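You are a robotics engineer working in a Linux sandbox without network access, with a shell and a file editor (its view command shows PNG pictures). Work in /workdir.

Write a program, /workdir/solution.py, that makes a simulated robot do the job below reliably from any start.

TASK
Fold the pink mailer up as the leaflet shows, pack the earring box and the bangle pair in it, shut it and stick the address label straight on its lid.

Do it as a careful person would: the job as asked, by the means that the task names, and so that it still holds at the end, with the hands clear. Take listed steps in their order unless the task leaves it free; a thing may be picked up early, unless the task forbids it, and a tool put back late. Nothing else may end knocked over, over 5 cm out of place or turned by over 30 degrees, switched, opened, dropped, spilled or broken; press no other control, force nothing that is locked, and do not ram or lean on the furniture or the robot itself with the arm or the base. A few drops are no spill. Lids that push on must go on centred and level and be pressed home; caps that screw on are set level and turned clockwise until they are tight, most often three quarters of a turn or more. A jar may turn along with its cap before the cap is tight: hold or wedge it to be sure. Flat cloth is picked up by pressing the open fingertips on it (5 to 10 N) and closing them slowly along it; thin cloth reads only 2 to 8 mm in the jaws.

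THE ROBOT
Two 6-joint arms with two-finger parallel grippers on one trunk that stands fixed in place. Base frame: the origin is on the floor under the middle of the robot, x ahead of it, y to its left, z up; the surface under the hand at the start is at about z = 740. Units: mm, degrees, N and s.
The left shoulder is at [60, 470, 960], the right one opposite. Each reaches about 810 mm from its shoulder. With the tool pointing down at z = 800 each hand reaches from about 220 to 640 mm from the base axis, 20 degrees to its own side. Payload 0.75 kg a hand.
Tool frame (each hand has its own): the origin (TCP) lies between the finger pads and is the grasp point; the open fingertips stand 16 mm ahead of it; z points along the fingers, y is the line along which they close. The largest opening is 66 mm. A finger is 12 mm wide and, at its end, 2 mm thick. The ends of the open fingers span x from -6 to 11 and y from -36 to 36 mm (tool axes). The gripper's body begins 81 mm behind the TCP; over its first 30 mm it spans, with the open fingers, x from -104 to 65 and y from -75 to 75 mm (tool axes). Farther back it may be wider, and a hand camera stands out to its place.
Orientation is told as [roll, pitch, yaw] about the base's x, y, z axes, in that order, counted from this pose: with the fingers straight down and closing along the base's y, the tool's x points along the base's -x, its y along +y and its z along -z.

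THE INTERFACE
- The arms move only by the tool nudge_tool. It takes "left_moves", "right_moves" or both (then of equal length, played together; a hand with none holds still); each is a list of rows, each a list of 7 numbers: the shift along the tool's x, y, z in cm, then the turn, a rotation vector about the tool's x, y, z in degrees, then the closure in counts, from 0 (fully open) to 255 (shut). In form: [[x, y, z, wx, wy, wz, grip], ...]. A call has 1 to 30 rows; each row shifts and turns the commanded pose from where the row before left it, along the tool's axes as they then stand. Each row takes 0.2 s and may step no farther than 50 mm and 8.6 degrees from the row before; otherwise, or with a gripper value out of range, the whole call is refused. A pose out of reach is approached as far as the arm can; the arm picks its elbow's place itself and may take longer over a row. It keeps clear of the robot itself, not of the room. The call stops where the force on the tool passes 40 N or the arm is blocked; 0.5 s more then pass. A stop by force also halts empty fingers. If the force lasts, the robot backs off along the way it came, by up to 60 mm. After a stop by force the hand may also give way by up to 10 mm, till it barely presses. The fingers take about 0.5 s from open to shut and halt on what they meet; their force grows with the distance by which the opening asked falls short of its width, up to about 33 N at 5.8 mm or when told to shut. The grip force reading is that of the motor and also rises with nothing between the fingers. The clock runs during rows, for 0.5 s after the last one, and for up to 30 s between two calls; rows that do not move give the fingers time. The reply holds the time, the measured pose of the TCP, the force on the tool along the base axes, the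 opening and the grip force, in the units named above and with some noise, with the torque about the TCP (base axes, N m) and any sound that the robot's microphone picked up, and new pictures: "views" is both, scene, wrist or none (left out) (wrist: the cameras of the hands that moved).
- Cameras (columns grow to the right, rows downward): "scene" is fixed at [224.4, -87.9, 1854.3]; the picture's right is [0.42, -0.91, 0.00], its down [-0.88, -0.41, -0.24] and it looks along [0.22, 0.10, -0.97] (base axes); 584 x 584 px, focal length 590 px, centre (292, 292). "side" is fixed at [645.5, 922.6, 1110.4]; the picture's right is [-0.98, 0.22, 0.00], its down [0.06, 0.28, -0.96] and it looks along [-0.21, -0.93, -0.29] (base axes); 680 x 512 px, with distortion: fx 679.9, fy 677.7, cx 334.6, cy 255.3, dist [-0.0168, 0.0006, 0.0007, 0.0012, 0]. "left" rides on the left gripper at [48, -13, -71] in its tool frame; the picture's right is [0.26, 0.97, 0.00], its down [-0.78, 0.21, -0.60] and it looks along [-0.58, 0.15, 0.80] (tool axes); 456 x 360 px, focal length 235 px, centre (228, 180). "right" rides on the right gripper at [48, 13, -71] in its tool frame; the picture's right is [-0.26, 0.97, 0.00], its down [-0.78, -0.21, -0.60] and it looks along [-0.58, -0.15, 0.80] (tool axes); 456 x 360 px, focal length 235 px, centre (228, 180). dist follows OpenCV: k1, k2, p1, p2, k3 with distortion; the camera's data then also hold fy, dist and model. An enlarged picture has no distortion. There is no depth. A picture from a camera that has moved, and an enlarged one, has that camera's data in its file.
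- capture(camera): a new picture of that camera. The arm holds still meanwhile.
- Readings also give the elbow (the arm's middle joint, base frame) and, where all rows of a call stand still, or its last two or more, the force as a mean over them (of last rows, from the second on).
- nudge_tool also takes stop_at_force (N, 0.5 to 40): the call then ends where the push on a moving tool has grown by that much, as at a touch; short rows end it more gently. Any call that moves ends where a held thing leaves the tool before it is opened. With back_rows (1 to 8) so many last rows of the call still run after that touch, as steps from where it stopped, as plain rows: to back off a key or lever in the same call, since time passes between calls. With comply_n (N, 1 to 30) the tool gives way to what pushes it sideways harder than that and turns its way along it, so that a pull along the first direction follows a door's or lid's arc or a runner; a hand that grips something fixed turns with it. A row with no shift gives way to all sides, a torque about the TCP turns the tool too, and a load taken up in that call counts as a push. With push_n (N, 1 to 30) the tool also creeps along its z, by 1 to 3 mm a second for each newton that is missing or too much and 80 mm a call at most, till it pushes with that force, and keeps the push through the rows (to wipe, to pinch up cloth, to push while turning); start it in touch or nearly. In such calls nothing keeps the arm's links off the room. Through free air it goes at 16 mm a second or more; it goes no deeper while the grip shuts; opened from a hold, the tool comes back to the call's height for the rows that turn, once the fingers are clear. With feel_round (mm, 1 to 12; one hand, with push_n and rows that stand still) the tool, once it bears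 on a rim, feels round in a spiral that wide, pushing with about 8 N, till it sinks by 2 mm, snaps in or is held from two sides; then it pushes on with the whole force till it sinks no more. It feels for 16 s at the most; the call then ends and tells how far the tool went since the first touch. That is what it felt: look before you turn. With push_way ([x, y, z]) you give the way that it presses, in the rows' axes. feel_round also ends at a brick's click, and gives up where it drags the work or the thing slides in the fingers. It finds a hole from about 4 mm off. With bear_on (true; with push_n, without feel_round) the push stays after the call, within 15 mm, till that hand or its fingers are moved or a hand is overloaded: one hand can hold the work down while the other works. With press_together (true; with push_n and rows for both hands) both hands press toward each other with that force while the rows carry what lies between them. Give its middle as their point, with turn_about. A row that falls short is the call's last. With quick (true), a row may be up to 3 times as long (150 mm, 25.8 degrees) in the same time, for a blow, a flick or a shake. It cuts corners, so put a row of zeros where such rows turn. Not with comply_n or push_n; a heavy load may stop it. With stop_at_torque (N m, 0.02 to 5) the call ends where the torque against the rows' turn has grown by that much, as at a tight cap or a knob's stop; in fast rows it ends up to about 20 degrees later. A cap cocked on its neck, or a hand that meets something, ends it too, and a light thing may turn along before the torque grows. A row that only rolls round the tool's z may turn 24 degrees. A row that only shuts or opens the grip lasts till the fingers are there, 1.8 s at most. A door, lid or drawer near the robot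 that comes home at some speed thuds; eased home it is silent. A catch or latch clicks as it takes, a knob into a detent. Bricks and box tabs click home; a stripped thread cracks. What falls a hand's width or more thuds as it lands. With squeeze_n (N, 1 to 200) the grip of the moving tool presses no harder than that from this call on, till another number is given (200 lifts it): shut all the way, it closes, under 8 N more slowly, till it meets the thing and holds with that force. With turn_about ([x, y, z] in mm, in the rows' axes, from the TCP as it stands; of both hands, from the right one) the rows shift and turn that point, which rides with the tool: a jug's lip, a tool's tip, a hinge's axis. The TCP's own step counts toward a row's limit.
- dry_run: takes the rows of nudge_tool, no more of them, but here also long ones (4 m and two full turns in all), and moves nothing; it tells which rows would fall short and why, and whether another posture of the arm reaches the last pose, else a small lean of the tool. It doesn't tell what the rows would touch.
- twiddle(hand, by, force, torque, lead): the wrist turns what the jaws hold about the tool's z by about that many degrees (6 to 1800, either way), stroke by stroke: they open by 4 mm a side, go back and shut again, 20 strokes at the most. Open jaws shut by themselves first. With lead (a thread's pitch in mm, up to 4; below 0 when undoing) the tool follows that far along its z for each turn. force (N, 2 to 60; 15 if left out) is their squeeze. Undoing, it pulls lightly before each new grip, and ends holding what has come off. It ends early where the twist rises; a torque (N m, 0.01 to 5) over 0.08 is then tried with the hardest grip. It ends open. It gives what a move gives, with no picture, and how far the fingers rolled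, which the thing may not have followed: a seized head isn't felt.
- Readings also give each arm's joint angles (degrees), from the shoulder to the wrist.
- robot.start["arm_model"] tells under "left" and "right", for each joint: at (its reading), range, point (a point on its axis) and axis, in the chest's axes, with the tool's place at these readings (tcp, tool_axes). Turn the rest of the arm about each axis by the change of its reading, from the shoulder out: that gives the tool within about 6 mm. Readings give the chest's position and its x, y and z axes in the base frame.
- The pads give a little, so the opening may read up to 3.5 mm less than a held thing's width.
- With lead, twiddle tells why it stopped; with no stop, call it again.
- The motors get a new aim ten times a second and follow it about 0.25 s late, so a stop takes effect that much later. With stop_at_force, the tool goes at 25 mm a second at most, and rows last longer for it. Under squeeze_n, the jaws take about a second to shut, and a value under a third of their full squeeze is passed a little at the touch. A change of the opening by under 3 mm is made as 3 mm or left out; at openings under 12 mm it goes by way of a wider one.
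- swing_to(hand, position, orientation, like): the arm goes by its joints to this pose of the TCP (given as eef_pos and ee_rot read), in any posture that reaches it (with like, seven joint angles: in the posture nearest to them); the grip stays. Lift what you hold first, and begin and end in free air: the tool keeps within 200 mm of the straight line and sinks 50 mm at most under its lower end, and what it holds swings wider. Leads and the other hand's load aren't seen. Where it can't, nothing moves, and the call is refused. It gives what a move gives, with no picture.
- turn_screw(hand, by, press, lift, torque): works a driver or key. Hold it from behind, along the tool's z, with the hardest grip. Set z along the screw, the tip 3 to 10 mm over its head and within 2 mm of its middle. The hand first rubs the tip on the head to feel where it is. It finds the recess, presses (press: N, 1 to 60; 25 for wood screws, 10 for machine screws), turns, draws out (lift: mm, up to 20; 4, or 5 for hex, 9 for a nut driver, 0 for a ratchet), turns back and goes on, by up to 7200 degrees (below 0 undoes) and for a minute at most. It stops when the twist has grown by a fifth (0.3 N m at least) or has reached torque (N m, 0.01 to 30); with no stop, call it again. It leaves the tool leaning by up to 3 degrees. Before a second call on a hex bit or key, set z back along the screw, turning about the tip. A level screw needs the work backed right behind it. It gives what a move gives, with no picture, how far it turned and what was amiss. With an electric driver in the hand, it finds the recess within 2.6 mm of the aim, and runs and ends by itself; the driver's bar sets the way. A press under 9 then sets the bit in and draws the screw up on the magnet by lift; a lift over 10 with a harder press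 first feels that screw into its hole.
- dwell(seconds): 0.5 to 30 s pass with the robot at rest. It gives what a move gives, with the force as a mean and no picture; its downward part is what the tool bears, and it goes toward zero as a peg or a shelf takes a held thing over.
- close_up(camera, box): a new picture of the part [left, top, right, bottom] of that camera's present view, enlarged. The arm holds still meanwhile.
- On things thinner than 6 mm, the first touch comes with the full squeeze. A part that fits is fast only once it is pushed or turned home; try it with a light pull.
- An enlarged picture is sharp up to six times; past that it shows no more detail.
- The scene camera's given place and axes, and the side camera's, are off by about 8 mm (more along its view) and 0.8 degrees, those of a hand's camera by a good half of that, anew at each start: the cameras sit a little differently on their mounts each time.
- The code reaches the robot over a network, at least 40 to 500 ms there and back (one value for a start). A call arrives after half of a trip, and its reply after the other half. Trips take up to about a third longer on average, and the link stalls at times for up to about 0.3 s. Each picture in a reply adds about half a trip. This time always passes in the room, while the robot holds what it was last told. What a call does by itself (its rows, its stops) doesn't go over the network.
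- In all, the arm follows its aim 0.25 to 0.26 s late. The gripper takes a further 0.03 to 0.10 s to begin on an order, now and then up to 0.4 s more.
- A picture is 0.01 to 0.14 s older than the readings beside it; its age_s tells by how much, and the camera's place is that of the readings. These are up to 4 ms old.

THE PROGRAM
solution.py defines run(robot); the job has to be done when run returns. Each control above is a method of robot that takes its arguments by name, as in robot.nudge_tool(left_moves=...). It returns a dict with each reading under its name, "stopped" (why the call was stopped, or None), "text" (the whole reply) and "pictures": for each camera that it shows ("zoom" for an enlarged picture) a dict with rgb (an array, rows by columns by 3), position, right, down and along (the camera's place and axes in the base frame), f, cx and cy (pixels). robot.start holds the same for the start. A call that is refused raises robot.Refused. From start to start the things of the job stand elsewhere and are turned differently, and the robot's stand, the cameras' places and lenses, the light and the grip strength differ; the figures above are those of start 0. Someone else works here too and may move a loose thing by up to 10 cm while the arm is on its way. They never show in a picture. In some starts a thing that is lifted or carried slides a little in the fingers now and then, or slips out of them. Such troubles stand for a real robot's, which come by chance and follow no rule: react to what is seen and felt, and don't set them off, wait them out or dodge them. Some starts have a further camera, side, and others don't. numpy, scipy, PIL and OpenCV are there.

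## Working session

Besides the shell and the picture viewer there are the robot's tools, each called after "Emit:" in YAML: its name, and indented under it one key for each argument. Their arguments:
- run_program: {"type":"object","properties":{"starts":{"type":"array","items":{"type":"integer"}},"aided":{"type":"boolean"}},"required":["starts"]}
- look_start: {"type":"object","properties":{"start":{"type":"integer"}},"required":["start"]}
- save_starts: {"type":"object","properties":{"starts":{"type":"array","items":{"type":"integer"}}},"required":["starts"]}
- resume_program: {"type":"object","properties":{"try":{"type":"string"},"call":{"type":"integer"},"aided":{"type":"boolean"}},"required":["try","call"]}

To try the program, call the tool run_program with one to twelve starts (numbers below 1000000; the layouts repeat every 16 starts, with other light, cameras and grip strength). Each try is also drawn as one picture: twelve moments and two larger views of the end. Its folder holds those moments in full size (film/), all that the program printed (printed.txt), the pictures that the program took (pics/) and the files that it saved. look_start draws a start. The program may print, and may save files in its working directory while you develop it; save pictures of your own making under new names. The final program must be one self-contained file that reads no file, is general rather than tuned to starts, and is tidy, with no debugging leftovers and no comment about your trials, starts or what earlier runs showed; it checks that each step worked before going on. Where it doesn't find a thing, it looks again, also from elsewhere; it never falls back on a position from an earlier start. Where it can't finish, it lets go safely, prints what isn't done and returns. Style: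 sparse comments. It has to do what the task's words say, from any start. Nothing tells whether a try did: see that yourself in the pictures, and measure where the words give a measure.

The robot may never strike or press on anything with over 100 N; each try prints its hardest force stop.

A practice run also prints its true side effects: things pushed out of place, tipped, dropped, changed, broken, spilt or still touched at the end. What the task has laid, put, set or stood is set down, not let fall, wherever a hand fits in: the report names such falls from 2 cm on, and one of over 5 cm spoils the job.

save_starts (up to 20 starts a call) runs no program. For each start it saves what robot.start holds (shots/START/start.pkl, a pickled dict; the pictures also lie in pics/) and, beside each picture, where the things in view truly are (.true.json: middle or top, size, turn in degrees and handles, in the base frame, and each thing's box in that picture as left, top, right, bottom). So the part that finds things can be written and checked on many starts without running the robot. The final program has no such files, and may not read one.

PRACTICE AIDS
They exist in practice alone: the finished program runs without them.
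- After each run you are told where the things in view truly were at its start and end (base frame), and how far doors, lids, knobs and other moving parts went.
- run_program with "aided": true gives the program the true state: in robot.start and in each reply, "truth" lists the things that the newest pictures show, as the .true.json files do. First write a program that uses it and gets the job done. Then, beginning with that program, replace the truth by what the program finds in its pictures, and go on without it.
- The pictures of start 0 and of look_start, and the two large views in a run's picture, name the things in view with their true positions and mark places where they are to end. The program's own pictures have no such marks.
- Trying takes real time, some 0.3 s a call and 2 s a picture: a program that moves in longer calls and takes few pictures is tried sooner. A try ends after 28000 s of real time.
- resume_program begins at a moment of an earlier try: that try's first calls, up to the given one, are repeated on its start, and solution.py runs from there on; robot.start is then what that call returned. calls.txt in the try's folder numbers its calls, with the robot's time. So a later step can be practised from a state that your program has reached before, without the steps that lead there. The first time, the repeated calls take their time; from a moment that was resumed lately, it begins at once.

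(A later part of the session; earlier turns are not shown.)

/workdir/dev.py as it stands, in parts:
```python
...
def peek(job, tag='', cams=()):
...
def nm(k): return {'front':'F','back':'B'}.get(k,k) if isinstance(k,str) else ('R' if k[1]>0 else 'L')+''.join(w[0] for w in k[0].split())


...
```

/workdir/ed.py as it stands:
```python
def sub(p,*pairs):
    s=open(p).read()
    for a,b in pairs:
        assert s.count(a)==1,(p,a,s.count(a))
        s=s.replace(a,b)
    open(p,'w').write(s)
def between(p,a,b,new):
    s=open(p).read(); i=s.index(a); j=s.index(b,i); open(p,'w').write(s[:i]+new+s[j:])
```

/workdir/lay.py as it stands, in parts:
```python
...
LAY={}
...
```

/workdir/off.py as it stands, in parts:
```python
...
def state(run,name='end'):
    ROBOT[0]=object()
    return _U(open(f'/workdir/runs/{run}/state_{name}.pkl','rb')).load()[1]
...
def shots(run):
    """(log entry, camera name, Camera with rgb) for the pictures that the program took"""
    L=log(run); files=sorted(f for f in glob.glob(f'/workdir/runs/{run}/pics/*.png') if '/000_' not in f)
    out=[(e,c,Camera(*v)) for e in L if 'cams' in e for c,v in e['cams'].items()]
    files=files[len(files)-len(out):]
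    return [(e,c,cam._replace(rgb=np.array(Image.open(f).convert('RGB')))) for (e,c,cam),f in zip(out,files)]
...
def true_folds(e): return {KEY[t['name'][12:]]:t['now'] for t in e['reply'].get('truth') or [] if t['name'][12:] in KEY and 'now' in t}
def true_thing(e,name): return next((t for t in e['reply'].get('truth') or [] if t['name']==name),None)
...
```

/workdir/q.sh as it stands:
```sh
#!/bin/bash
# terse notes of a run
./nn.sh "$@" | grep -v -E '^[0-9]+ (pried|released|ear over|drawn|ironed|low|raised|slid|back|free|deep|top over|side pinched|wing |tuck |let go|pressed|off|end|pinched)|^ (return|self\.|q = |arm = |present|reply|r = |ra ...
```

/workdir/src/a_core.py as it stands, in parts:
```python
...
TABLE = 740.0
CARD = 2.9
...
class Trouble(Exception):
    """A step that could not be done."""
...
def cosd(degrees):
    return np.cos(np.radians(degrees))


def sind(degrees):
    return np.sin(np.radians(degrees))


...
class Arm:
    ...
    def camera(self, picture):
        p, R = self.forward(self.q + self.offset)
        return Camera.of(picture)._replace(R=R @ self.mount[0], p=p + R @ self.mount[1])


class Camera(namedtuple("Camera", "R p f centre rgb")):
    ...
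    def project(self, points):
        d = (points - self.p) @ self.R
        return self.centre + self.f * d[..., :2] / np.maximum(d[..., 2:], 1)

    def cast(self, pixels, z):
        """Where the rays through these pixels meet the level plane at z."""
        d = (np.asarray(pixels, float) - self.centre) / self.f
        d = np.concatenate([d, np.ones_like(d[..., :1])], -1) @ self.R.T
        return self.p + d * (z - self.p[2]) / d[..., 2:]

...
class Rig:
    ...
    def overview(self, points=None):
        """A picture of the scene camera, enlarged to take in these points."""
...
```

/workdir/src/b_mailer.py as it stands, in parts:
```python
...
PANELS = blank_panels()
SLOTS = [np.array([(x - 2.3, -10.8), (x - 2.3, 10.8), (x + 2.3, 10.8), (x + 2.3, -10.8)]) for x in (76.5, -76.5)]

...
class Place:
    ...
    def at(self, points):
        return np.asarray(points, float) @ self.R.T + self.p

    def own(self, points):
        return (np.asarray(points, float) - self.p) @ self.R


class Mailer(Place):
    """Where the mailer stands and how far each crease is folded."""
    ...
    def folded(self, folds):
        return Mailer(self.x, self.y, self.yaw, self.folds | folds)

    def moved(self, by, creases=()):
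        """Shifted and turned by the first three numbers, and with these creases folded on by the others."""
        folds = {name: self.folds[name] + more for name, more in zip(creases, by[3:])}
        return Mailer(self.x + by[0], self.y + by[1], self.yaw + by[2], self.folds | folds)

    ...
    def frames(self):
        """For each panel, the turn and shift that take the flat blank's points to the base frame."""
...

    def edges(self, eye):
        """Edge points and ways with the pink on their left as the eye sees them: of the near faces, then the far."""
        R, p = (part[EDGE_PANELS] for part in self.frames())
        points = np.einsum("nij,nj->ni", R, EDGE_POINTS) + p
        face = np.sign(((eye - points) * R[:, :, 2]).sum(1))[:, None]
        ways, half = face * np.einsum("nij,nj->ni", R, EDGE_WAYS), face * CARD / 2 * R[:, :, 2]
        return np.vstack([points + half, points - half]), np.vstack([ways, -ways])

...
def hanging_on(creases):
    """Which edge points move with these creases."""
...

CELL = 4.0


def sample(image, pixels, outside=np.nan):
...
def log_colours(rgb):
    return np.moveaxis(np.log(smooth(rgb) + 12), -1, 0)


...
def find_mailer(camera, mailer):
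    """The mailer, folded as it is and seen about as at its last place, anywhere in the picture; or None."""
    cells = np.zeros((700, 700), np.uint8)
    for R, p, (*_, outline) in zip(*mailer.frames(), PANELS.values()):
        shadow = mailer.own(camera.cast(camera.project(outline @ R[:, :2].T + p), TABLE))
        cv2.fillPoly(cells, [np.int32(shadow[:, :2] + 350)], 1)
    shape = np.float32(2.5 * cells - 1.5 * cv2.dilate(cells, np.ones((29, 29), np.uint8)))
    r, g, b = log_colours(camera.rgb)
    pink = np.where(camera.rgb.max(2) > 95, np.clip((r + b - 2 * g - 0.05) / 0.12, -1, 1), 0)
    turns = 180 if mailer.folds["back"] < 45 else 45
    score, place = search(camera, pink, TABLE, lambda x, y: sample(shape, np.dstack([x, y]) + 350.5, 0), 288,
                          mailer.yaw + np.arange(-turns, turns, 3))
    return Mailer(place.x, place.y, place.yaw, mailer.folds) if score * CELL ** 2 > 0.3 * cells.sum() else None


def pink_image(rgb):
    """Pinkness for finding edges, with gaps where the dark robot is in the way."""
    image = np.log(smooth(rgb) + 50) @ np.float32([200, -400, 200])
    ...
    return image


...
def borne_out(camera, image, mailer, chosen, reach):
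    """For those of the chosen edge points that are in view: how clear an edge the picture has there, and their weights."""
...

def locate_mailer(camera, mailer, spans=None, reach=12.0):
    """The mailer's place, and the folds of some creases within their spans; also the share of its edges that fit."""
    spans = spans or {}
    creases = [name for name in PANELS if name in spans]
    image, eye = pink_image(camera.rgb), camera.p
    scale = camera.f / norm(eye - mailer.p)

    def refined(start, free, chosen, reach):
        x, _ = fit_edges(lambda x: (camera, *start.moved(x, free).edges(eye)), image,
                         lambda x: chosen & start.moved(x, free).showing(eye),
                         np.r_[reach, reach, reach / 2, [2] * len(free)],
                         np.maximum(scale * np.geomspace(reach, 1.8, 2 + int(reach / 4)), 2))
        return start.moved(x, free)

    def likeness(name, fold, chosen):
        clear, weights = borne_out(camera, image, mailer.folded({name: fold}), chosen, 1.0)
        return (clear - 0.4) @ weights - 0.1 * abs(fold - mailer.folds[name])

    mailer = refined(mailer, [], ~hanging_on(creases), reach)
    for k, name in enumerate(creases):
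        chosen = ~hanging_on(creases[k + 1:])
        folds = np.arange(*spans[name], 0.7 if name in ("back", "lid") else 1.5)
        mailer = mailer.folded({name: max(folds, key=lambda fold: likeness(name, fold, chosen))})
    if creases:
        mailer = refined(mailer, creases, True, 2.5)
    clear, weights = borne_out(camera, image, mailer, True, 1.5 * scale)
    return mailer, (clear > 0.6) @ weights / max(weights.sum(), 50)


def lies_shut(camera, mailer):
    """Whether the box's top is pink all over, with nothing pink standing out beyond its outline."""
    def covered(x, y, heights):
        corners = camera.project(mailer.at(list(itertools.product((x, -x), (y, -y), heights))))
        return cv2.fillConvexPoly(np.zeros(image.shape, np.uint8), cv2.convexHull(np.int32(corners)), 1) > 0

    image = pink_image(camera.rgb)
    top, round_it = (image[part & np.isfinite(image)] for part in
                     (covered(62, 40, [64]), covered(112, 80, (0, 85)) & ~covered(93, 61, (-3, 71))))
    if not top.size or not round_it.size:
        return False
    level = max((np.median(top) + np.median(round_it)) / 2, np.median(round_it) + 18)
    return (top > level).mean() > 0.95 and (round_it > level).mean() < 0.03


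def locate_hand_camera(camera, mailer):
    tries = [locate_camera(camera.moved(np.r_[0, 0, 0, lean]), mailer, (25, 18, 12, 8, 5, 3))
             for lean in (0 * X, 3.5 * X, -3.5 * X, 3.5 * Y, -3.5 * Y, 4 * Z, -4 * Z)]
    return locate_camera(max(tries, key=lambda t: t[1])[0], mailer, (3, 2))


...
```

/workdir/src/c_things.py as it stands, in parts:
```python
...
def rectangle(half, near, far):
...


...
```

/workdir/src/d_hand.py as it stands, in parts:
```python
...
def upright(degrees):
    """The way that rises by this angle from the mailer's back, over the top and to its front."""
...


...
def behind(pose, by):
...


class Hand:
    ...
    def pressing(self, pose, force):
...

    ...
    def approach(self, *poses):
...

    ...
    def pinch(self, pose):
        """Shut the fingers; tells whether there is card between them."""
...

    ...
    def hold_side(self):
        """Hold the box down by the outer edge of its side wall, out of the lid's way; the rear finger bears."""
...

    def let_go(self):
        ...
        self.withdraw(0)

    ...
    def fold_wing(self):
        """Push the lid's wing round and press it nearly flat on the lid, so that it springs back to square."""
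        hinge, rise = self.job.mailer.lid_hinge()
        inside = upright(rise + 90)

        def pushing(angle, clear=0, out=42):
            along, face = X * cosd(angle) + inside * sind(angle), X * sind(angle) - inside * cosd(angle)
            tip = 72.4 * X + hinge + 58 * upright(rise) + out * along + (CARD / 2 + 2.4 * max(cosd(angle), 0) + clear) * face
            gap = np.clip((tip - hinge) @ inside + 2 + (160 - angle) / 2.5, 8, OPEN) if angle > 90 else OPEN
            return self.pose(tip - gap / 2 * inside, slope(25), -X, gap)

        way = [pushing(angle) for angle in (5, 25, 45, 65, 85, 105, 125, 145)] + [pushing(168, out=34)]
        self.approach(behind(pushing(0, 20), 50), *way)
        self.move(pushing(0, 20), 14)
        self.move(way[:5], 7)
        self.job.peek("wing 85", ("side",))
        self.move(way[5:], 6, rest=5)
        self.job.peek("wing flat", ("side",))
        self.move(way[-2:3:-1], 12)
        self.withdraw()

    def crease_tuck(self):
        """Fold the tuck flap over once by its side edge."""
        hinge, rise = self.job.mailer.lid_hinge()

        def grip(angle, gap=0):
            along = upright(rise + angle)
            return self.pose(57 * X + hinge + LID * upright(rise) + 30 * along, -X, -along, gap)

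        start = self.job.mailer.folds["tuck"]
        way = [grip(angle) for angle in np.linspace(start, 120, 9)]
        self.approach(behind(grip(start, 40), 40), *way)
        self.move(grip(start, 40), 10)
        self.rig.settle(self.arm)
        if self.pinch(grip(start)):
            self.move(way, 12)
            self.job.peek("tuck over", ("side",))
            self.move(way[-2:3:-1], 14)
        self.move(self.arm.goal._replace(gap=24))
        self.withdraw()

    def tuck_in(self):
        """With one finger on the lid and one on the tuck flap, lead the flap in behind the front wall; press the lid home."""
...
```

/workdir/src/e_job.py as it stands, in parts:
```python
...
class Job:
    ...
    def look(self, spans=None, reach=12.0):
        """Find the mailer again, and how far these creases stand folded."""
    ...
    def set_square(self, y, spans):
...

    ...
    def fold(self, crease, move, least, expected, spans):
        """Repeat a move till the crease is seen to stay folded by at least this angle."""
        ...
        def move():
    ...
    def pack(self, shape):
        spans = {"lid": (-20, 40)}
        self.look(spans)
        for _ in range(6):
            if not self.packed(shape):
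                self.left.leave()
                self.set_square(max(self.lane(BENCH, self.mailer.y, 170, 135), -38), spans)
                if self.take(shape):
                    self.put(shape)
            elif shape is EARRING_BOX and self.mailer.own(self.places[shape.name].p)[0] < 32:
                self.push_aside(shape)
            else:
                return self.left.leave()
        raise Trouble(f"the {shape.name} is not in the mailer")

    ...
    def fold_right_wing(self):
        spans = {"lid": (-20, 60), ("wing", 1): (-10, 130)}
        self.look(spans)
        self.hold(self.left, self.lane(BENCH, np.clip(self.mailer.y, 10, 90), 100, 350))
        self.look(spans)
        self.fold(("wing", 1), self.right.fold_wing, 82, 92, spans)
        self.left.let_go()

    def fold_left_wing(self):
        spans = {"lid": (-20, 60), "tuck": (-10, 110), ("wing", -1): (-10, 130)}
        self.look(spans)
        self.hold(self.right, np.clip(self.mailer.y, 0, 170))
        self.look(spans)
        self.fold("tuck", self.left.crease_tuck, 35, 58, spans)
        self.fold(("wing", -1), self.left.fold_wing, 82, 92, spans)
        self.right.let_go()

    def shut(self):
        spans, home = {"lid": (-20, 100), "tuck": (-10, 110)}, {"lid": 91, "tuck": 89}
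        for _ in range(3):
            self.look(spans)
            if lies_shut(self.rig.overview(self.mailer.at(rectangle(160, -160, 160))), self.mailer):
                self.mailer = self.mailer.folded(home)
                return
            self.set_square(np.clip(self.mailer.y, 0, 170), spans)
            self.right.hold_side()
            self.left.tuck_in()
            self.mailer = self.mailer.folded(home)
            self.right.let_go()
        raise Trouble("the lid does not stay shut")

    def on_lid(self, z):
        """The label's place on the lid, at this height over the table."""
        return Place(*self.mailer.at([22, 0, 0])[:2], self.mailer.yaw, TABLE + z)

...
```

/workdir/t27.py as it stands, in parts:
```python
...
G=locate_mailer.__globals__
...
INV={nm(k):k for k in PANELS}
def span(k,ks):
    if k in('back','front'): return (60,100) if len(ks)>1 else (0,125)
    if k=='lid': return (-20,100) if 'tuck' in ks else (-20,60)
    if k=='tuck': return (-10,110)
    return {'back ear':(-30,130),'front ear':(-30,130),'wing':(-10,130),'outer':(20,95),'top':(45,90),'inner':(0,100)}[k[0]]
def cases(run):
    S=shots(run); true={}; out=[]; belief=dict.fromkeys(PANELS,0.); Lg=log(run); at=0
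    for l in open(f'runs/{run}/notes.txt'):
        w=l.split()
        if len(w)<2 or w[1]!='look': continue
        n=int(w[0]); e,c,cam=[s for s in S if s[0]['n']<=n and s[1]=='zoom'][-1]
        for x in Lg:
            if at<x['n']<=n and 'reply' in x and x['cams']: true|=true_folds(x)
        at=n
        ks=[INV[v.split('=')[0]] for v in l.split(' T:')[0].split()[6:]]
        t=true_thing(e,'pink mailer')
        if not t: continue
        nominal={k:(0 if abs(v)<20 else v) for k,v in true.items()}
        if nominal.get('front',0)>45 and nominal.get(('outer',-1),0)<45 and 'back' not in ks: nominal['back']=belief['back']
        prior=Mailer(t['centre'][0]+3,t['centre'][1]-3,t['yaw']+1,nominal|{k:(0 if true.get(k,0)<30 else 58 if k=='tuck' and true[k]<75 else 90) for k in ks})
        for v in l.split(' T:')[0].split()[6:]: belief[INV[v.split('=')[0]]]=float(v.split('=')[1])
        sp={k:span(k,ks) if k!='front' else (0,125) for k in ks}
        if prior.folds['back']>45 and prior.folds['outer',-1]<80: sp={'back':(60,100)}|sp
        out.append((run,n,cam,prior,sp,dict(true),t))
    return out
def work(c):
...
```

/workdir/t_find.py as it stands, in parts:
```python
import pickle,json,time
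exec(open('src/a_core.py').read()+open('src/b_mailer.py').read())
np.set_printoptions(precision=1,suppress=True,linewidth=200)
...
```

```bash
cd /workdir && cp -r src src_bak_062 && python3 - <<'E'
from ed import *
sub('src/b_mailer.py',
('''def locate_mailer(camera''','''def covered(camera, outlines):
    """The pixels within the convex hull of any of these outlines."""
    pixels = np.zeros(camera.rgb.shape[:2], np.uint8)
    for outline in outlines:
        cv2.fillConvexPoly(pixels, cv2.convexHull(np.int32(8 * camera.project(outline) - 4)), 1, shift=3)
    return pixels > 0


def pink_or_not(image, inside, outside):
    """From 1 for the pinkness inside to -1 for that outside; 0 where it cannot be told."""
    high, low = (np.median(np.r_[image[part & np.isfinite(image)], 0]) for part in (inside, outside))
    half = max((high - low) / 2, 18)
    return np.nan_to_num(np.clip(2 * (image - low - half) / half, -1, 1))


def locate_mailer(camera'''),
('''        clear, weights = borne_out(camera, image, mailer.folded({name: fold}), chosen, 1.0)
        return (clear - 0.4) @ weights - 0.1 * abs(fold - mailer.folds[name])

    mailer = refined(mailer, [], ~hanging_on(creases), reach)
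''','''        guess = mailer.folded({name: fold})
        clear, weights = borne_out(camera, image, guess, chosen, 1.0)
        area = pink[covered(camera, guess.outlines())].sum() / scale ** 2
        return (clear - 0.4) @ weights + area / AREA - 0.1 * abs(fold - mailer.folds[name])

    mailer = refined(mailer, [], ~hanging_on(creases), reach)
    inside = covered(camera, mailer.outlines())
    pink = pink_or_not(image, inside, ~inside)
'''),
('''    def edges(self, eye):''','''    def outlines(self):
        return [outline @ R[:, :2].T + p + CARD / 2 * R[:, 2] for R, p, (*_, outline) in zip(*self.frames(), PANELS.values())]

    def edges(self, eye):'''),
('''    for R, p, (*_, outline) in zip(*mailer.frames(), PANELS.values()):
        shadow = mailer.own(camera.cast(camera.project(outline @ R[:, :2].T + p), TABLE))
''','''    for outline in mailer.outlines():
        shadow = mailer.own(camera.cast(camera.project(outline), TABLE))
'''),
('CELL = 4.0\n','CELL = 4.0\nAREA = 50\n'))
between('src/b_mailer.py','def lies_shut','def locate_hand_camera','''def lies_shut(camera, mailer):
    """Whether the box's top is evenly lit and pink, with nothing pink standing out beyond its outline."""
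    def block(x, y, heights):
        return covered(camera, [mailer.at(list(itertools.product((x, -x), (y, -y), heights)))])

    top, round_it = block(62, 40, [64]), block(112, 80, (0, 85)) & ~block(93, 61, (-3, 71))
    pink = pink_or_not(pink_image(camera.rgb), top, round_it)
    dim, bright = np.percentile(log_colours(camera.rgb)[0][top], (4, 90))
    global EVEN; EVEN = bright - dim
    return (pink[top] > 0).mean() > 0.9 and (pink[round_it] > 0).mean() < 0.03 and bright - dim < 0.25


''')
E
sed -n '/^def lies_shut/,/^def calibrate/p' src/b_mailer.py
cat > t31.py <<'E'
"""looks with a wrong belief about the folds"""
from t27 import *
def work(c):
    run,n,cam,prior,spans,true,t=c; res={}
    wrong={k:(0 if true.get(k,0)>40 else 58 if k=='tuck' else 91) for k in spans if k!='back' and k!='lid'}
    for name in NAMES:
        G['AREA']=float(name)
        m,s=locate_mailer(cam,prior.folded(wrong),spans,12)
        res[name]=(s,{nm(k):(m.folds[k],true.get(k,0)) for k in spans})
    return run,n,res
if __name__=='__main__':
    NAMES=sys.argv[2:]
    RUNS=['056_start0','057_start3','058_start37','059_start30','060_start60','060_start9','060_start15','060_start2','062_start4','062_start11','062_start7','062_start13']
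    C=[c for r in RUNS for c in cases(r)]
    C=[c for c in C if any(k[0]==sys.argv[1] for k in c[4])]
    R=mp.Pool(2).map(work,C)
    for run in RUNS:
        for name in NAMES:
            r=[(n,x[name]) for a,n,x in R if a==run]
            print(run,name,len(r),' '.join(f'{n}:{k}={a:.0f}/{b:.0f}' for n,v in r for k,(a,b) in v[1].items() if abs(a-b)>(4 if k in('B','lid') else 12)))
E
time python3 t31.py wing 1e9 50
```

```text
def lies_shut(camera, mailer):
    """Whether the box's top is evenly lit and pink, with nothing pink standing out beyond its outline."""
    def block(x, y, heights):
        return covered(camera, [mailer.at(list(itertools.product((x, -x), (y, -y), heights)))])

    top, round_it = block(62, 40, [64]), block(112, 80, (0, 85)) & ~block(93, 61, (-3, 71))
    pink = pink_or_not(pink_image(camera.rgb), top, round_it)
    dim, bright = np.percentile(log_colours(camera.rgb)[0][top], (4, 90))
    global EVEN; EVEN = bright - dim
    return (pink[top] > 0).mean() > 0.9 and (pink[round_it] > 0).mean() < 0.03 and bright - dim < 0.25


def locate_hand_camera(camera, mailer):
    tries = [locate_camera(camera.moved(np.r_[0, 0, 0, lean]), mailer, (25, 18, 12, 8, 5, 3))
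             for lean in (0 * X, 3.5 * X, -3.5 * X, 3.5 * Y, -3.5 * Y, 4 * Z, -4 * Z)]
    return locate_camera(max(tries, key=lambda t: t[1])[0], mailer, (3, 2))


def calibrate(arms, mailer, sights):
056_start0 1e9 4 
056_start0 50 4 433:tuck=4/60
057_start3 1e9 7 428:lid=4/-0 428:tuck=-1/59 428:Lw=0/92
057_start3 50 7 407:tuck=3/59 428:lid=6/-0 428:tuck=-5/59 428:Lw=107/92
058_start37 1e9 6 375:lid=-5/-1 375:tuck=56/-0 375:Lw=39/-1
058_start37 50 6 375:lid=-6/-1 375:tuck=105/-0 375:Lw=38/-1 392:tuck=4/58 402:tuck=3/58
059_start30 1e9 7 376:Rw=47/91 386:Rw=46/97 415:Lw=5/92
059_start30 50 7 376:Rw=48/91 386:Rw=46/97 390:lid=-14/0 390:tuck=55/-0 390:Lw=115/-1 405:lid=11/2 405:tuck=5/59 405:Lw=48/-1 415:lid=11/-0 415:tuck=2/59 415:Lw=17/92
060_start60 1e9 7 376:lid=-17/-0 376:tuck=44/0 376:Lw=82/-1 392:lid=23/2 392:tuck=47/60 392:Lw=79/-1 445:lid=23/91 445:tuck=-2/88 445:Lw=0/93 492:lid=23/91 492:tuck=-2/88 492:Lw=2/93
060_start60 50 7 376:lid=-17/-0 376:tuck=44/0 376:Lw=13/-1 392:lid=10/2 392:tuck=-1/60 401:lid=9/-1 401:tuck=0/60 445:lid=23/91 445:tuck=64/88 445:Lw=-1/93 492:lid=23/91 492:tuck=64/88 492:Lw=-3/93
060_start9 1e9 8 348:lid=-14/-1 348:tuck=103/-0 348:Lw=84/-1 363:lid=21/-0 363:tuck=32/61 363:Lw=77/-1 372:lid=22/-1 372:tuck=32/60 372:Lw=1/94 416:lid=20/91 416:tuck=-2/88 416:Lw=-1/94 463:lid=20/91 463:tuck=63/88 463:Lw=-4/94
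060_start9 50 8 348:lid=-14/-1 348:tuck=103/-0 348:Lw=13/-1 363:lid=8/-0 363:tuck=1/61 372:lid=8/-1 372:tuck=-1/60 416:lid=20/91 416:tuck=-2/88 416:Lw=-1/94 463:lid=20/91 463:tuck=63/88 463:Lw=-1/94
060_start15 1e9 9 389:lid=-13/-1 389:tuck=32/-0 389:Lw=109/-1 414:Lw=11/-1 425:Lw=13/-1 445:lid=64/49 445:tuck=7/59 445:Lw=-10/9
060_start15 50 9 389:lid=-12/-1 389:tuck=109/-0 403:lid=5/-1 403:tuck=1/62 403:Lw=114/-1 414:lid=7/2 414:tuck=3/61 425:lid=7/2 425:tuck=4/60 432:lid=7/1 432:tuck=4/60 445:lid=64/49 445:tuck=7/59 445:Lw=-10/9
060_start2 1e9 9 374:lid=-13/-1 374:tuck=98/-0 374:Lw=84/-1 400:Lw=77/-1 411:Lw=17/-1 430:tuck=98/-6 430:Lw=-7/14
060_start2 50 9 374:lid=-13/-1 374:tuck=98/-0 374:Lw=84/-1 391:lid=5/-1 391:tuck=3/61 400:tuck=3/60 411:tuck=3/59 411:Lw=12/-1 418:tuck=4/59 430:lid=33/47 430:tuck=60/-6
062_start4 1e9 7 351:Rw=94/9 354:lid=-13/-0 354:tuck=35/-0 362:lid=-11/-0 362:tuck=30/-0 373:lid=-10/0 373:tuck=66/-0 382:tuck=57/-0 382:Lw=98/1
062_start4 50 7 351:Rw=94/9 354:lid=-13/-0 354:tuck=35/-0 362:lid=-11/-0 362:tuck=30/-0 373:tuck=57/-0 382:tuck=57/-0 382:Lw=98/1
062_start11 1e9 7 361:lid=-6/1 361:tuck=85/-0 361:Lw=70/-1 370:lid=-7/1 370:tuck=86/-0 370:Lw=71/-1 380:tuck=61/-0 389:tuck=62/-0 389:Lw=99/-1
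062_start11 50 7 361:lid=-6/1 361:tuck=85/-0 361:Lw=70/-1 370:lid=-7/1 370:tuck=86/-0 370:Lw=71/-1 380:tuck=61/-0 389:tuck=62/-0 389:Lw=99/-1
062_start7 1e9 7 352:Rw=96/-1 355:lid=-13/-0 355:tuck=104/0 355:Lw=100/1 362:lid=-13/-0 362:tuck=104/0 362:Lw=102/1 374:tuck=65/0 383:tuck=60/0 383:Lw=95/1
062_start7 50 7 352:Rw=96/-1 355:lid=-13/-0 355:tuck=105/0 355:Lw=16/1 362:lid=-12/-0 362:tuck=104/0 374:tuck=60/0 383:tuck=60/0 383:Lw=95/1
062_start13 1e9 8 337:Rw=11/-1 345:Rw=95/-1 348:lid=-14/0 348:tuck=104/-0 348:Lw=82/-1 356:lid=-14/0 356:tuck=104/-0 356:Lw=82/-1 369:tuck=67/-0 378:tuck=66/-0 378:Lw=95/-1
062_start13 50 8 337:Rw=11/-1 345:Rw=95/-1 348:lid=-14/0 348:tuck=104/-0 356:lid=-14/0 356:tuck=104/-0 356:Lw=13/-1 369:tuck=62/-0 378:tuck=66/-0 378:Lw=95/-1
real	3m36.390s
user	6m41.297s
sys	0m1.347s
```

```bash
cd /workdir && cat > t30.py <<'E'
from off import *
G=lies_shut.__globals__
cases=[('060_start9',385),('060_start9',503),('060_start60',414),('060_start60',533),('056_start0',447),('057_start3',442),('058_start37',416),('059_start30',429),('060_start15',445),('060_start2',430),('060_start9',372),('059_start30',415),('062_start4',386),('062_start11',415),('062_start11',393)]
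for r in ('062_start7','062_start13'): cases.append((r,int([l.split()[1] for l in open(f'runs/{r}/states.txt') if l.startswith('s10')][0])))
for run,n in cases:
    S=shots(run); e,c,cam=[s for s in S if s[0]['n']<=n and s[1]=='zoom'][-1]
    m=state(run,'s8').mailer; t=true_thing(e,'pink mailer')
    m=Mailer(*t['centre'][:2],t['yaw'],m.folds|{'lid':91,'tuck':89,('wing',-1):94})
    f,s=locate_mailer(cam,m,{})
    print(run,n,round(true_folds(e).get('lid',0)),round(s,2),lies_shut(cam,f),round(G['EVEN'],2),[bool(lies_shut(cam,f.moved(d))) for d in ([4,0,0],[-4,0,0],[0,4,2],[0,-4,-2])],np.round(cam.p))
E
python3 t30.py; python3 - <<'E'
import json,glob
for n in range(16):
    f=glob.glob(f'/workdir/shots/{n}/pics/*scene.json')
    if f: print(n,json.load(open(f[0])).get('position'),end='; ')
E
```

```text
060_start9 385 92 0.84 True 0.06 [True, True, True, True] [  35.  104. 1770.]
060_start9 503 92 0.84 True 0.06 [True, True, True, True] [  35.  104. 1770.]
060_start60 414 92 0.84 True 0.02 [True, True, True, True] [   7.   29. 1726.]
060_start60 533 92 0.84 True 0.03 [True, True, True, True] [   7.   29. 1726.]
056_start0 447 92 0.76 True 0.06 [True, True, True, True] [ 228.  -82. 1824.]
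057_start3 442 92 0.73 True 0.07 [True, True, True, True] [  78.  168. 2081.]
058_start37 416 92 0.81 True 0.07 [True, True, True, True] [ 245.  421. 1767.]
059_start30 429 92 0.67 True 0.09 [True, True, True, True] [ 813.  496. 1467.]
060_start15 445 49 0.4 False 0.24 [False, False, False, False] [  31. -402. 2054.]
060_start2 430 47 0.53 False 0.1 [False, False, False, False] [ 102.   89. 1811.]
060_start9 372 -1 0.85 False 1.9 [False, False, False, False] [  35.  104. 1770.]
059_start30 415 0 0.44 False 0.62 [False, False, False, False] [ 813.  496. 1467.]
062_start4 386 -1 0.56 False 0.83 [False, False, False, False] [ 544.  139. 1769.]
062_start11 415 89 0.7 False 0.08 [False, False, False, False] [ 141.  271. 1781.]
062_start11 393 -1 0.65 False 1.84 [False, False, False, False] [ 141.  271. 1781.]
062_start7 407 91 0.81 True 0.05 [True, True, True, True] [  57. -148. 1777.]
062_start13 404 91 0.75 True 0.05 [True, True, True, True] [-171.  160. 2096.]
0 [224.4, -87.9, 1854.3]; 1 [42.5, -32.5, 1784.9]; 2 [93.5, 96.8, 1824.0]; 3 [95.9, 169.7, 2086.8]; 4 [540.0, 159.2, 1774.2]; 5 [-50.8, 374.8, 2098.3]; 6 [168.1, -145.8, 1798.1]; 7 [49.4, -161.0, 1776.0]; 8 [220.0, -24.8, 1787.5]; 9 [28.2, 102.6, 1771.1]; 10 [237.6, -71.3, 1794.0]; 11 [147.0, 281.9, 1779.6]; 12 [10.3, -78.6, 1743.5]; 13 [-166.6, 147.3, 2093.3]; 14 [112.3, 200.8, 1762.4]; 15 [38.7, -420.2, 2085.2]; 
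```

```bash
cd /workdir && python3 - <<'E'
from ed import *
sub('src/b_mailer.py',
('''        area = pink[covered(camera, guess.outlines())].sum() / scale ** 2
        return (clear - 0.4) @ weights + area / AREA - 0.1 * abs(fold - mailer.folds[name])
''','''        area = pink[covered(camera, guess.outlines())].sum() / scale ** 2 if name in FLAPS else 0
        return (clear - 0.4) @ weights + area / AREA - 0.1 * abs(fold - mailer.folds[name])
'''),
('''SLOTS = [''','''FLAPS = set(PANELS) - {parent for parent, *_ in PANELS.values()}
SLOTS = ['''),
('''    global EVEN; EVEN = bright - dim
''',''),('bright - dim < 0.25','bright - dim < 0.35'))
sub('t27.py',("return (-20,100) if 'tuck' in ks else (-20,60)","return (-6,20)"))
sub('t31.py',("    C=[c for c in C if any(k[0]==sys.argv[1] for k in c[4])]","    C=[c for c in C if any(k[0]==sys.argv[1] for k in c[4]) and c[5].get('lid',0)<20]"))
sub('t27.py',("        at=n\n","""        at=n
        for v in l.split(' T:')[0].split()[6:]:
            k,a=v.split('='); a=float(a)
            if k in('tuck','Lw','Rw') and a>50 and true.get(INV[k],0)<20 and (run,k)!=('062_start11','Rw') and run[:3]=='062': true[INV[k]]=60 if k=='tuck' else 94
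"""))
E
time python3 t31.py wing 50
```

```text
056_start0 50 4 
057_start3 50 7 428:tuck=1/59 428:Lw=105/92
058_start37 50 6 375:lid=-6/-1 375:tuck=105/-0 375:Lw=38/-1
059_start30 50 7 376:Rw=47/91 386:Rw=46/97 415:Lw=5/92
060_start60 50 5 
060_start9 50 6 
060_start15 50 8 414:Lw=11/-1 425:Lw=13/-1
060_start2 50 8 400:Lw=17/-1 411:Lw=17/-1
062_start4 50 7 351:Rw=40/94
062_start11 50 7 361:lid=-6/1 361:tuck=83/-0 361:Lw=70/-1 370:lid=8/1 380:lid=15/1 380:tuck=-10/60 380:Lw=90/-1 389:tuck=8/60
062_start7 50 7 
062_start13 50 8 337:Rw=11/-1 348:lid=9/0 356:lid=12/0
real	1m9.953s
user	2m4.875s
sys	0m0.826s
```

```bash
cd /workdir && python3 - <<'E'
from ed import *
sub('src/b_mailer.py',('area / AREA','area / 50'),('AREA = 50\n',''))
sub('src/d_hand.py',
('''        way = [pushing(angle) for angle in (5, 25, 45, 65, 85, 105, 125, 145)] + [pushing(168, out=34)]
        self.approach(behind(pushing(0, 20), 50), *way)
        self.move(pushing(0, 20), 14)
        self.move(way[:5], 7)
        self.job.peek("wing 85", ("side",))
        self.move(way[5:], 6, rest=5)
        self.job.peek("wing flat", ("side",))
        self.move(way[-2:3:-1], 12)
''','''        angles = np.linspace(5, 168, 9)
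        way = [pushing(angle, out=out) for angle, out in zip(angles, (42, 43, 45, 45, 44, 44, 43, 42, 34))]
        self.approach(behind(pushing(0, 20), 50), *way)
        self.move(pushing(0, 20), 14)
        pushes = [self.pressing(pose, -min(4.5, angle / 12, (168 - angle) / 12) * face(angle)) for pose, angle in zip(way, angles)]
        self.move(pushes[:5], 7)
        self.job.peek("wing 85", ("side",))
        self.move(pushes[5:], 6, rest=5)
        self.job.peek("wing flat", ("side",))
        self.move(way[-2:3:-1], 12)
'''),
('''        def pushing(angle, clear=0, out=42):
            along, face = X * cosd(angle) + inside * sind(angle), X * sind(angle) - inside * cosd(angle)
            tip = 72.4 * X + hinge + 58 * upright(rise) + out * along + (CARD / 2 + 2.4 * max(cosd(angle), 0) + clear) * face
''','''        def face(angle):
            return X * sind(angle) - inside * cosd(angle)

        def pushing(angle, clear=0, out=42):
            clear += CARD / 2 + 2.4 * max(cosd(angle), 0)
            tip = 72.4 * X + hinge + 56 * upright(rise) + out * face(angle + 90) + clear * face(angle)
'''),
('''        if self.pinch(grip(start)):
            self.move(way, 12)
            self.job.peek("tuck over", ("side",))
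            self.move(way[-2:3:-1], 14)
        self.move(self.arm.goal._replace(gap=24))
''','''        if not self.pinch(grip(start)):
            raise Trouble("the tuck flap was missed")
        self.move(way, 12)
        self.job.peek("tuck over", ("side",))
        self.move(way[-2:3:-1], 14)
        self.move(self.arm.goal._replace(gap=24))
'''))
sub('src/e_job.py',
('spans = {"lid": (-20, 60), ("wing", 1): (-10, 130)}','spans = {"lid": (-6, 20), ("wing", 1): (-10, 130)}'),
('spans = {"lid": (-20, 60), "tuck": (-10, 110), ("wing", -1): (-10, 130)}','spans = {"lid": (-6, 20), "tuck": (-10, 110), ("wing", -1): (-10, 130)}'),
('spans = {"lid": (-20, 40)}','spans = {"lid": (-6, 20)}'),
('''        self.fold(("wing", 1), self.right.fold_wing, 82, 92, spans)
        self.left.let_go()
''','''        self.fold(("wing", 1), self.right.fold_wing, 82, 92, spans)
        self.left.let_go()
'''))
between('src/e_job.py','    def shut(self):','    def on_lid','''    def shut(self):
        spans = {"lid": (-6, 75), "tuck": (20, 110)}
        for _ in range(3):
            self.look(spans)
            self.set_square(np.clip(self.mailer.y, 0, 170), spans)
            self.right.hold_side()
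            self.left.tuck_in()
            self.mailer = self.mailer.folded({"lid": 91, "tuck": 89})
            self.right.let_go()
            self.look()
            if lies_shut(self.rig.overview(self.mailer.at(rectangle(160, -160, 160))), self.mailer):
                return
            self.mailer = self.mailer.folded({"lid": 48, "tuck": 70})
        raise Trouble("the lid does not stay shut")

''')
E
grep -n "def drag" -A32 src/e_job.py | head -5; cat runs/062_start2/notes.txt | tail -20 | cut -c1-250; sed -n 1,60p mock.py
```

```text
191:    def drag(self, x, y):
192-        """Slide the blank square to the robot, to this place, under two fingertips."""
193-        for count in range(5):
194-            old = self.mailer
195-            by = np.array([x - old.x, y - old.y, wrap(SQUARE - old.yaw)])
 File "solution.py", line 1469, in raise_wall
 self.drag(x, self.lane(x, -20, 242, 234))
 ~~~~~~~~~^^^^^^^^^^^^^^^^^^^^^^^^^^^^^^^^
 File "solution.py", line 1435, in drag
 self.rig.travel({hand.arm: (hand.prepare([tips(0, 70)[hand.arm]]), 0) for hand in self.hands})
        ~~~~~~~~~~~~^^^^^^^^^^^^^^^^^^^^^^^^^
 File "solution.py", line 891, in prepare
 q = arm.entry(poses)
 File "solution.py", line 170, in entry
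 present, other = track(self.q_goal[4]), track(-self.q_goal[4])
      ~~~~~^^^^^^^^^^^^^^^^
 File "solution.py", line 167, in track
 q = np.unwrap([self.solve(pose.p - pose.R @ TIP, pose.R, branch) - self.offset for pose in poses], period=360, axis=0)
     ~~~~~~~~~~^^^^^^^^^^^^^^^^^^^^^^^^^^^^^^^^^^^^^^^
 File "solution.py", line 138, in solve
 arm = self.wrist_to(p - self.HAND * R[:, 2])
 File "solution.py", line 130, in wrist_to
 raise Trouble(f"out of the {self.name} arm's reach")
<run_path>.Trouble: out of the right arm's reach

"""kinematic dry run of the job's steps on all layouts"""
from lay import *
import sys
def rect(c,yaw,x0,x1,y0,y1): return Mailer(c[0],c[1],yaw).at([[x0,y0,0],[x1,y0,0],[x1,y1,0],[x0,y1,0]])
def boxes(T):
    b,g,l=T['earring box'],T['bangle pair'],T['address label']
    mid=(np.array(b['centre'])+g['centre'])/2
    return dict(board=(Mailer(mid[0],mid[1],g['yaw']),(-60,60,-100,100,11)),box=(Mailer(*b['centre'][:2],b['yaw']),(-25,25,-25,25,30)),
      bangle=(Mailer(*g['centre'][:2],g['yaw']),(-31,31,-31,31,32)),feeder=(Mailer(*l['centre'][:2],l['yaw']),(-60,60,-5,113,75)),label=(Mailer(*l['centre'][:2],l['yaw']),(-25,25,-35,35,76)))
def corners(B): m,(x0,x1,y0,y1,_)=B; return m.at([[x0,y0,0],[x1,y0,0],[x1,y1,0],[x0,y1,0]])
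class MockRig(Rig):
    def setup(self,T): self.B=boxes(T); self.worst={}; self.t=0; self.phase=''; self.trace=[]; self.skip=set(); return self
    def call(self,name,**k): self.t+=k.get('seconds',0.5); return {}
    def rec(self,k,v):
        if v<self.worst.get((self.phase,k),1e9): self.worst[self.phase,k]=v
    def check(self,qs,moving):
        poses={a:a.pose_at(*qs[a]) for a in self.arms}
        for k,v in clearance(None,poses).items(): self.rec(k,v-(10 if k=='hands' else 0))
        for a in moving:
            q=qs[a][0]; lim=np.minimum(q-a.LOW,a.HIGH-q); self.rec(f'{a.name} J{lim.argmin()+1}',lim.min()+7.5); self.rec(f'{a.name} sing',abs(q[4]))
            self.rec(f'{a.name} reach',(q[2]-11.3)/2)
            P=np.vstack(list(hand_parts(a,poses[a]).values()))
            for k,(m,(x0,x1,y0,y1,h)) in self.B.items():
                if k in self.skip: continue
                u=m.own(P); self.rec(f'{a.name} {k}',np.max([x0-u[:,0],u[:,0]-x1,y0-u[:,1],u[:,1]-y1,u[:,2]-h],0).min())
    def swing(self,arm,q):
        self.t+=4; self.swings=getattr(self,'swings',0)+1; g=arm.goal.gap
        arm.q=q; arm.restart(q,q,g)
    def play(self,tracks,**o):
        self.heard+='click'; n=max(map(len,tracks.values())); self.t+=0.2*n+0.7*((n+29)//30)
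        for i in list(range(0,n,2))+[n-1]:
            qs={a:tracks[a][min(i,len(tracks[a])-1)] if a in tracks else (a.q_goal,a.goal.gap) for a in self.arms}
            self.check(qs,tracks); self.trace.append((self.phase,{a.name:a.pose_at(*qs[a]) for a in tracks}))
        for a,tr in tracks.items():
            for (q0,_),(q1,_) in zip([(a.q_goal,0)]+tr,tr): self.rec(f'{a.name} jump',25-abs(q1-q0).max())
            a.q=a.q_goal=tr[-1][0]; a.goal=a.pose_at(*tr[-1]); a.width=max(tr[-1][1],getattr(self,"w",1.9))
def mock(n):
    S=pickle.load(open(f'shots/{n}/start.pkl','rb'))
    class R: start=S
    T=LAY[n]; rig=MockRig(R()).setup(T); job=Job(rig); m=T['pink mailer']; job.mailer=Mailer(*m['centre'][:2],m['yaw'])
    job.look=lambda *a,**k: job.mailer.folds; job.peek=job.mark=lambda *a,**k: None
    for a in rig.arms: rig.swing(a,a.joints(Pose(np.array([280.,510*a.side,1020]),DOWN,OPEN)))
    ring=lambda c: np.vstack([np.linspace(a,b,12) for a,b in zip(c,np.roll(c,-1,0))])
    job.feeder,job.board=ring(corners(rig.B['feeder'])),ring(corners(rig.B['board'])); job.goods=np.array([T[k]['centre'] for k in ('earring box','bangle pair')])
    return job
def report(job,lim=12):
    out={}
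    for (ph,k),v in job.rig.worst.items():
        if v<lim: out.setdefault(ph,[]).append(f'{k}={v:.0f}')
    return ' | '.join(f'{p}: '+', '.join(v).replace('left','L').replace('right','R') for p,v in out.items())
```

```bash
cd /workdir && grep -n "def drag" -A24 src_bak_059/e_job.py | sed -n 6,16p; for r in 062_start7 062_start13 062_start4 062_start11 060_start15 060_start2 060_start9 060_start60; do echo $r; ./q.sh $r 50 125 | grep -E "look|TIGHT" | cut -d' ' -f1-5 | tr '\n' ';'; echo; done; python3 - <<'E'
from lay import *
for n in range(16): print(n,LAY[n]['pink mailer']['centre'][:2],LAY[n]['pink mailer']['yaw'],end='; ')
E
```

```text
181-            if (abs(by) < np.array([8, 8, 3]) * (1 + count / 6)).all():
182-                return
183-            by *= min(1, 40 / max(abs(by[2]), 1))
184-            out, back = (75, np.clip(370 - (old.x + x) / 2, -20, 90)) if old.folds["back"] < 45 else (160, 0)
185-
186-            def tips(share, z, force=0):
187-                place = old.moved(share * by)
188-                poses = {self.rig.left: Pose(place.at([-out, back, z]), axes([0, -cosd(58), -sind(58)], -X), 0),
189-                         self.rig.right: Pose(place.at([out, back, z]), axes([0, cosd(85), -sind(85)], Y), 0)}
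190-                return {arm: arm.pressing(pose, -force * Z) if force else pose for arm, pose in poses.items()}
191-
062_start7
56 look 271 -51 -118.1;57 look 271 -51 -118.1;68 look 305 -57 -92.1;95 look 306 -58 -92.6;96 look 306 -58 -92.6;106 look 361 -58 -89.5;
062_start13
56 look 259 -3 -116.6;57 look 259 -3 -116.6;68 look 308 -10 -91.9;95 look 309 -11 -92.5;96 look 310 -11 -92.5;106 look 363 -16 -89.4;
062_start4
62 look 250 -47 -66.7;63 look 251 -47 -66.7;74 look 304 -72 -86.9;103 look 304 -73 -87.2;104 look 305 -73 -87.2;114 look 360 -68 -89.6;
062_start11
56 look 359 51 -80.1;57 look 359 51 -80.1;68 look 323 14 -83.6;77 look 313 8 -85.5;86 look 310 9 -87.2;113 look 311 6 -87.7;114 look 311 6 -87.7;124 look 362 27 -89.6;
060_start15
53 look 375 -139 -109.1;54 look 375 -139 -109.1;67 look 329 -96 -99.0;77 look 325 -90 -99.1;86 look 317 -90 -93.9;112 look 322 -91 -95.5;113 look 322 -91 -95.5;123 look 359 -139 -90.0;
060_start2
56 look 367 40 -62.7;57 look 367 40 -62.7;70 look 341 -14 -70.4;79 look 326 -23 -77.2;88 look 313 -25 -81.5;97 look 307 -20 -87.0;123 look 311 -22 -88.6;124 look 311 -22 -88.6;
060_start9
56 look 276 79 -93.3;57 look 276 79 -93.3;62  TIGHT {'hands': 3};68 look 308 -14 -90.9;96 look 310 -14 -91.7;97 look 310 -14 -91.7;107 look 360 -18 -89.2;
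060_start60
56 look 324 -97 -81.4;57 look 324 -97 -81.4;68 look 313 -60 -85.7;77 look 308 -47 -87.9;104 look 310 -48 -88.0;
0 [354.0, 76.0] -108.0; 1 [290.0, 32.0] -78.0; 2 [357.0, 43.0] -62.0; 3 [362.0, 34.0] -92.0; 4 [250.0, -43.0] -66.0; 5 [293.0, -3.0] -112.0; 6 [260.0, -38.0] -106.0; 7 [265.0, -50.0] -118.0; 8 [308.0, -62.0] -73.0; 9 [270.0, 81.0] -93.0; 10 [293.0, 7.0] -88.0; 11 [358.0, 52.0] -80.0; 12 [327.0, -100.0] -82.0; 13 [260.0, -5.0] -116.0; 14 [236.0, -1.0] -97.0; 15 [382.0, -136.0] -109.0; 
```

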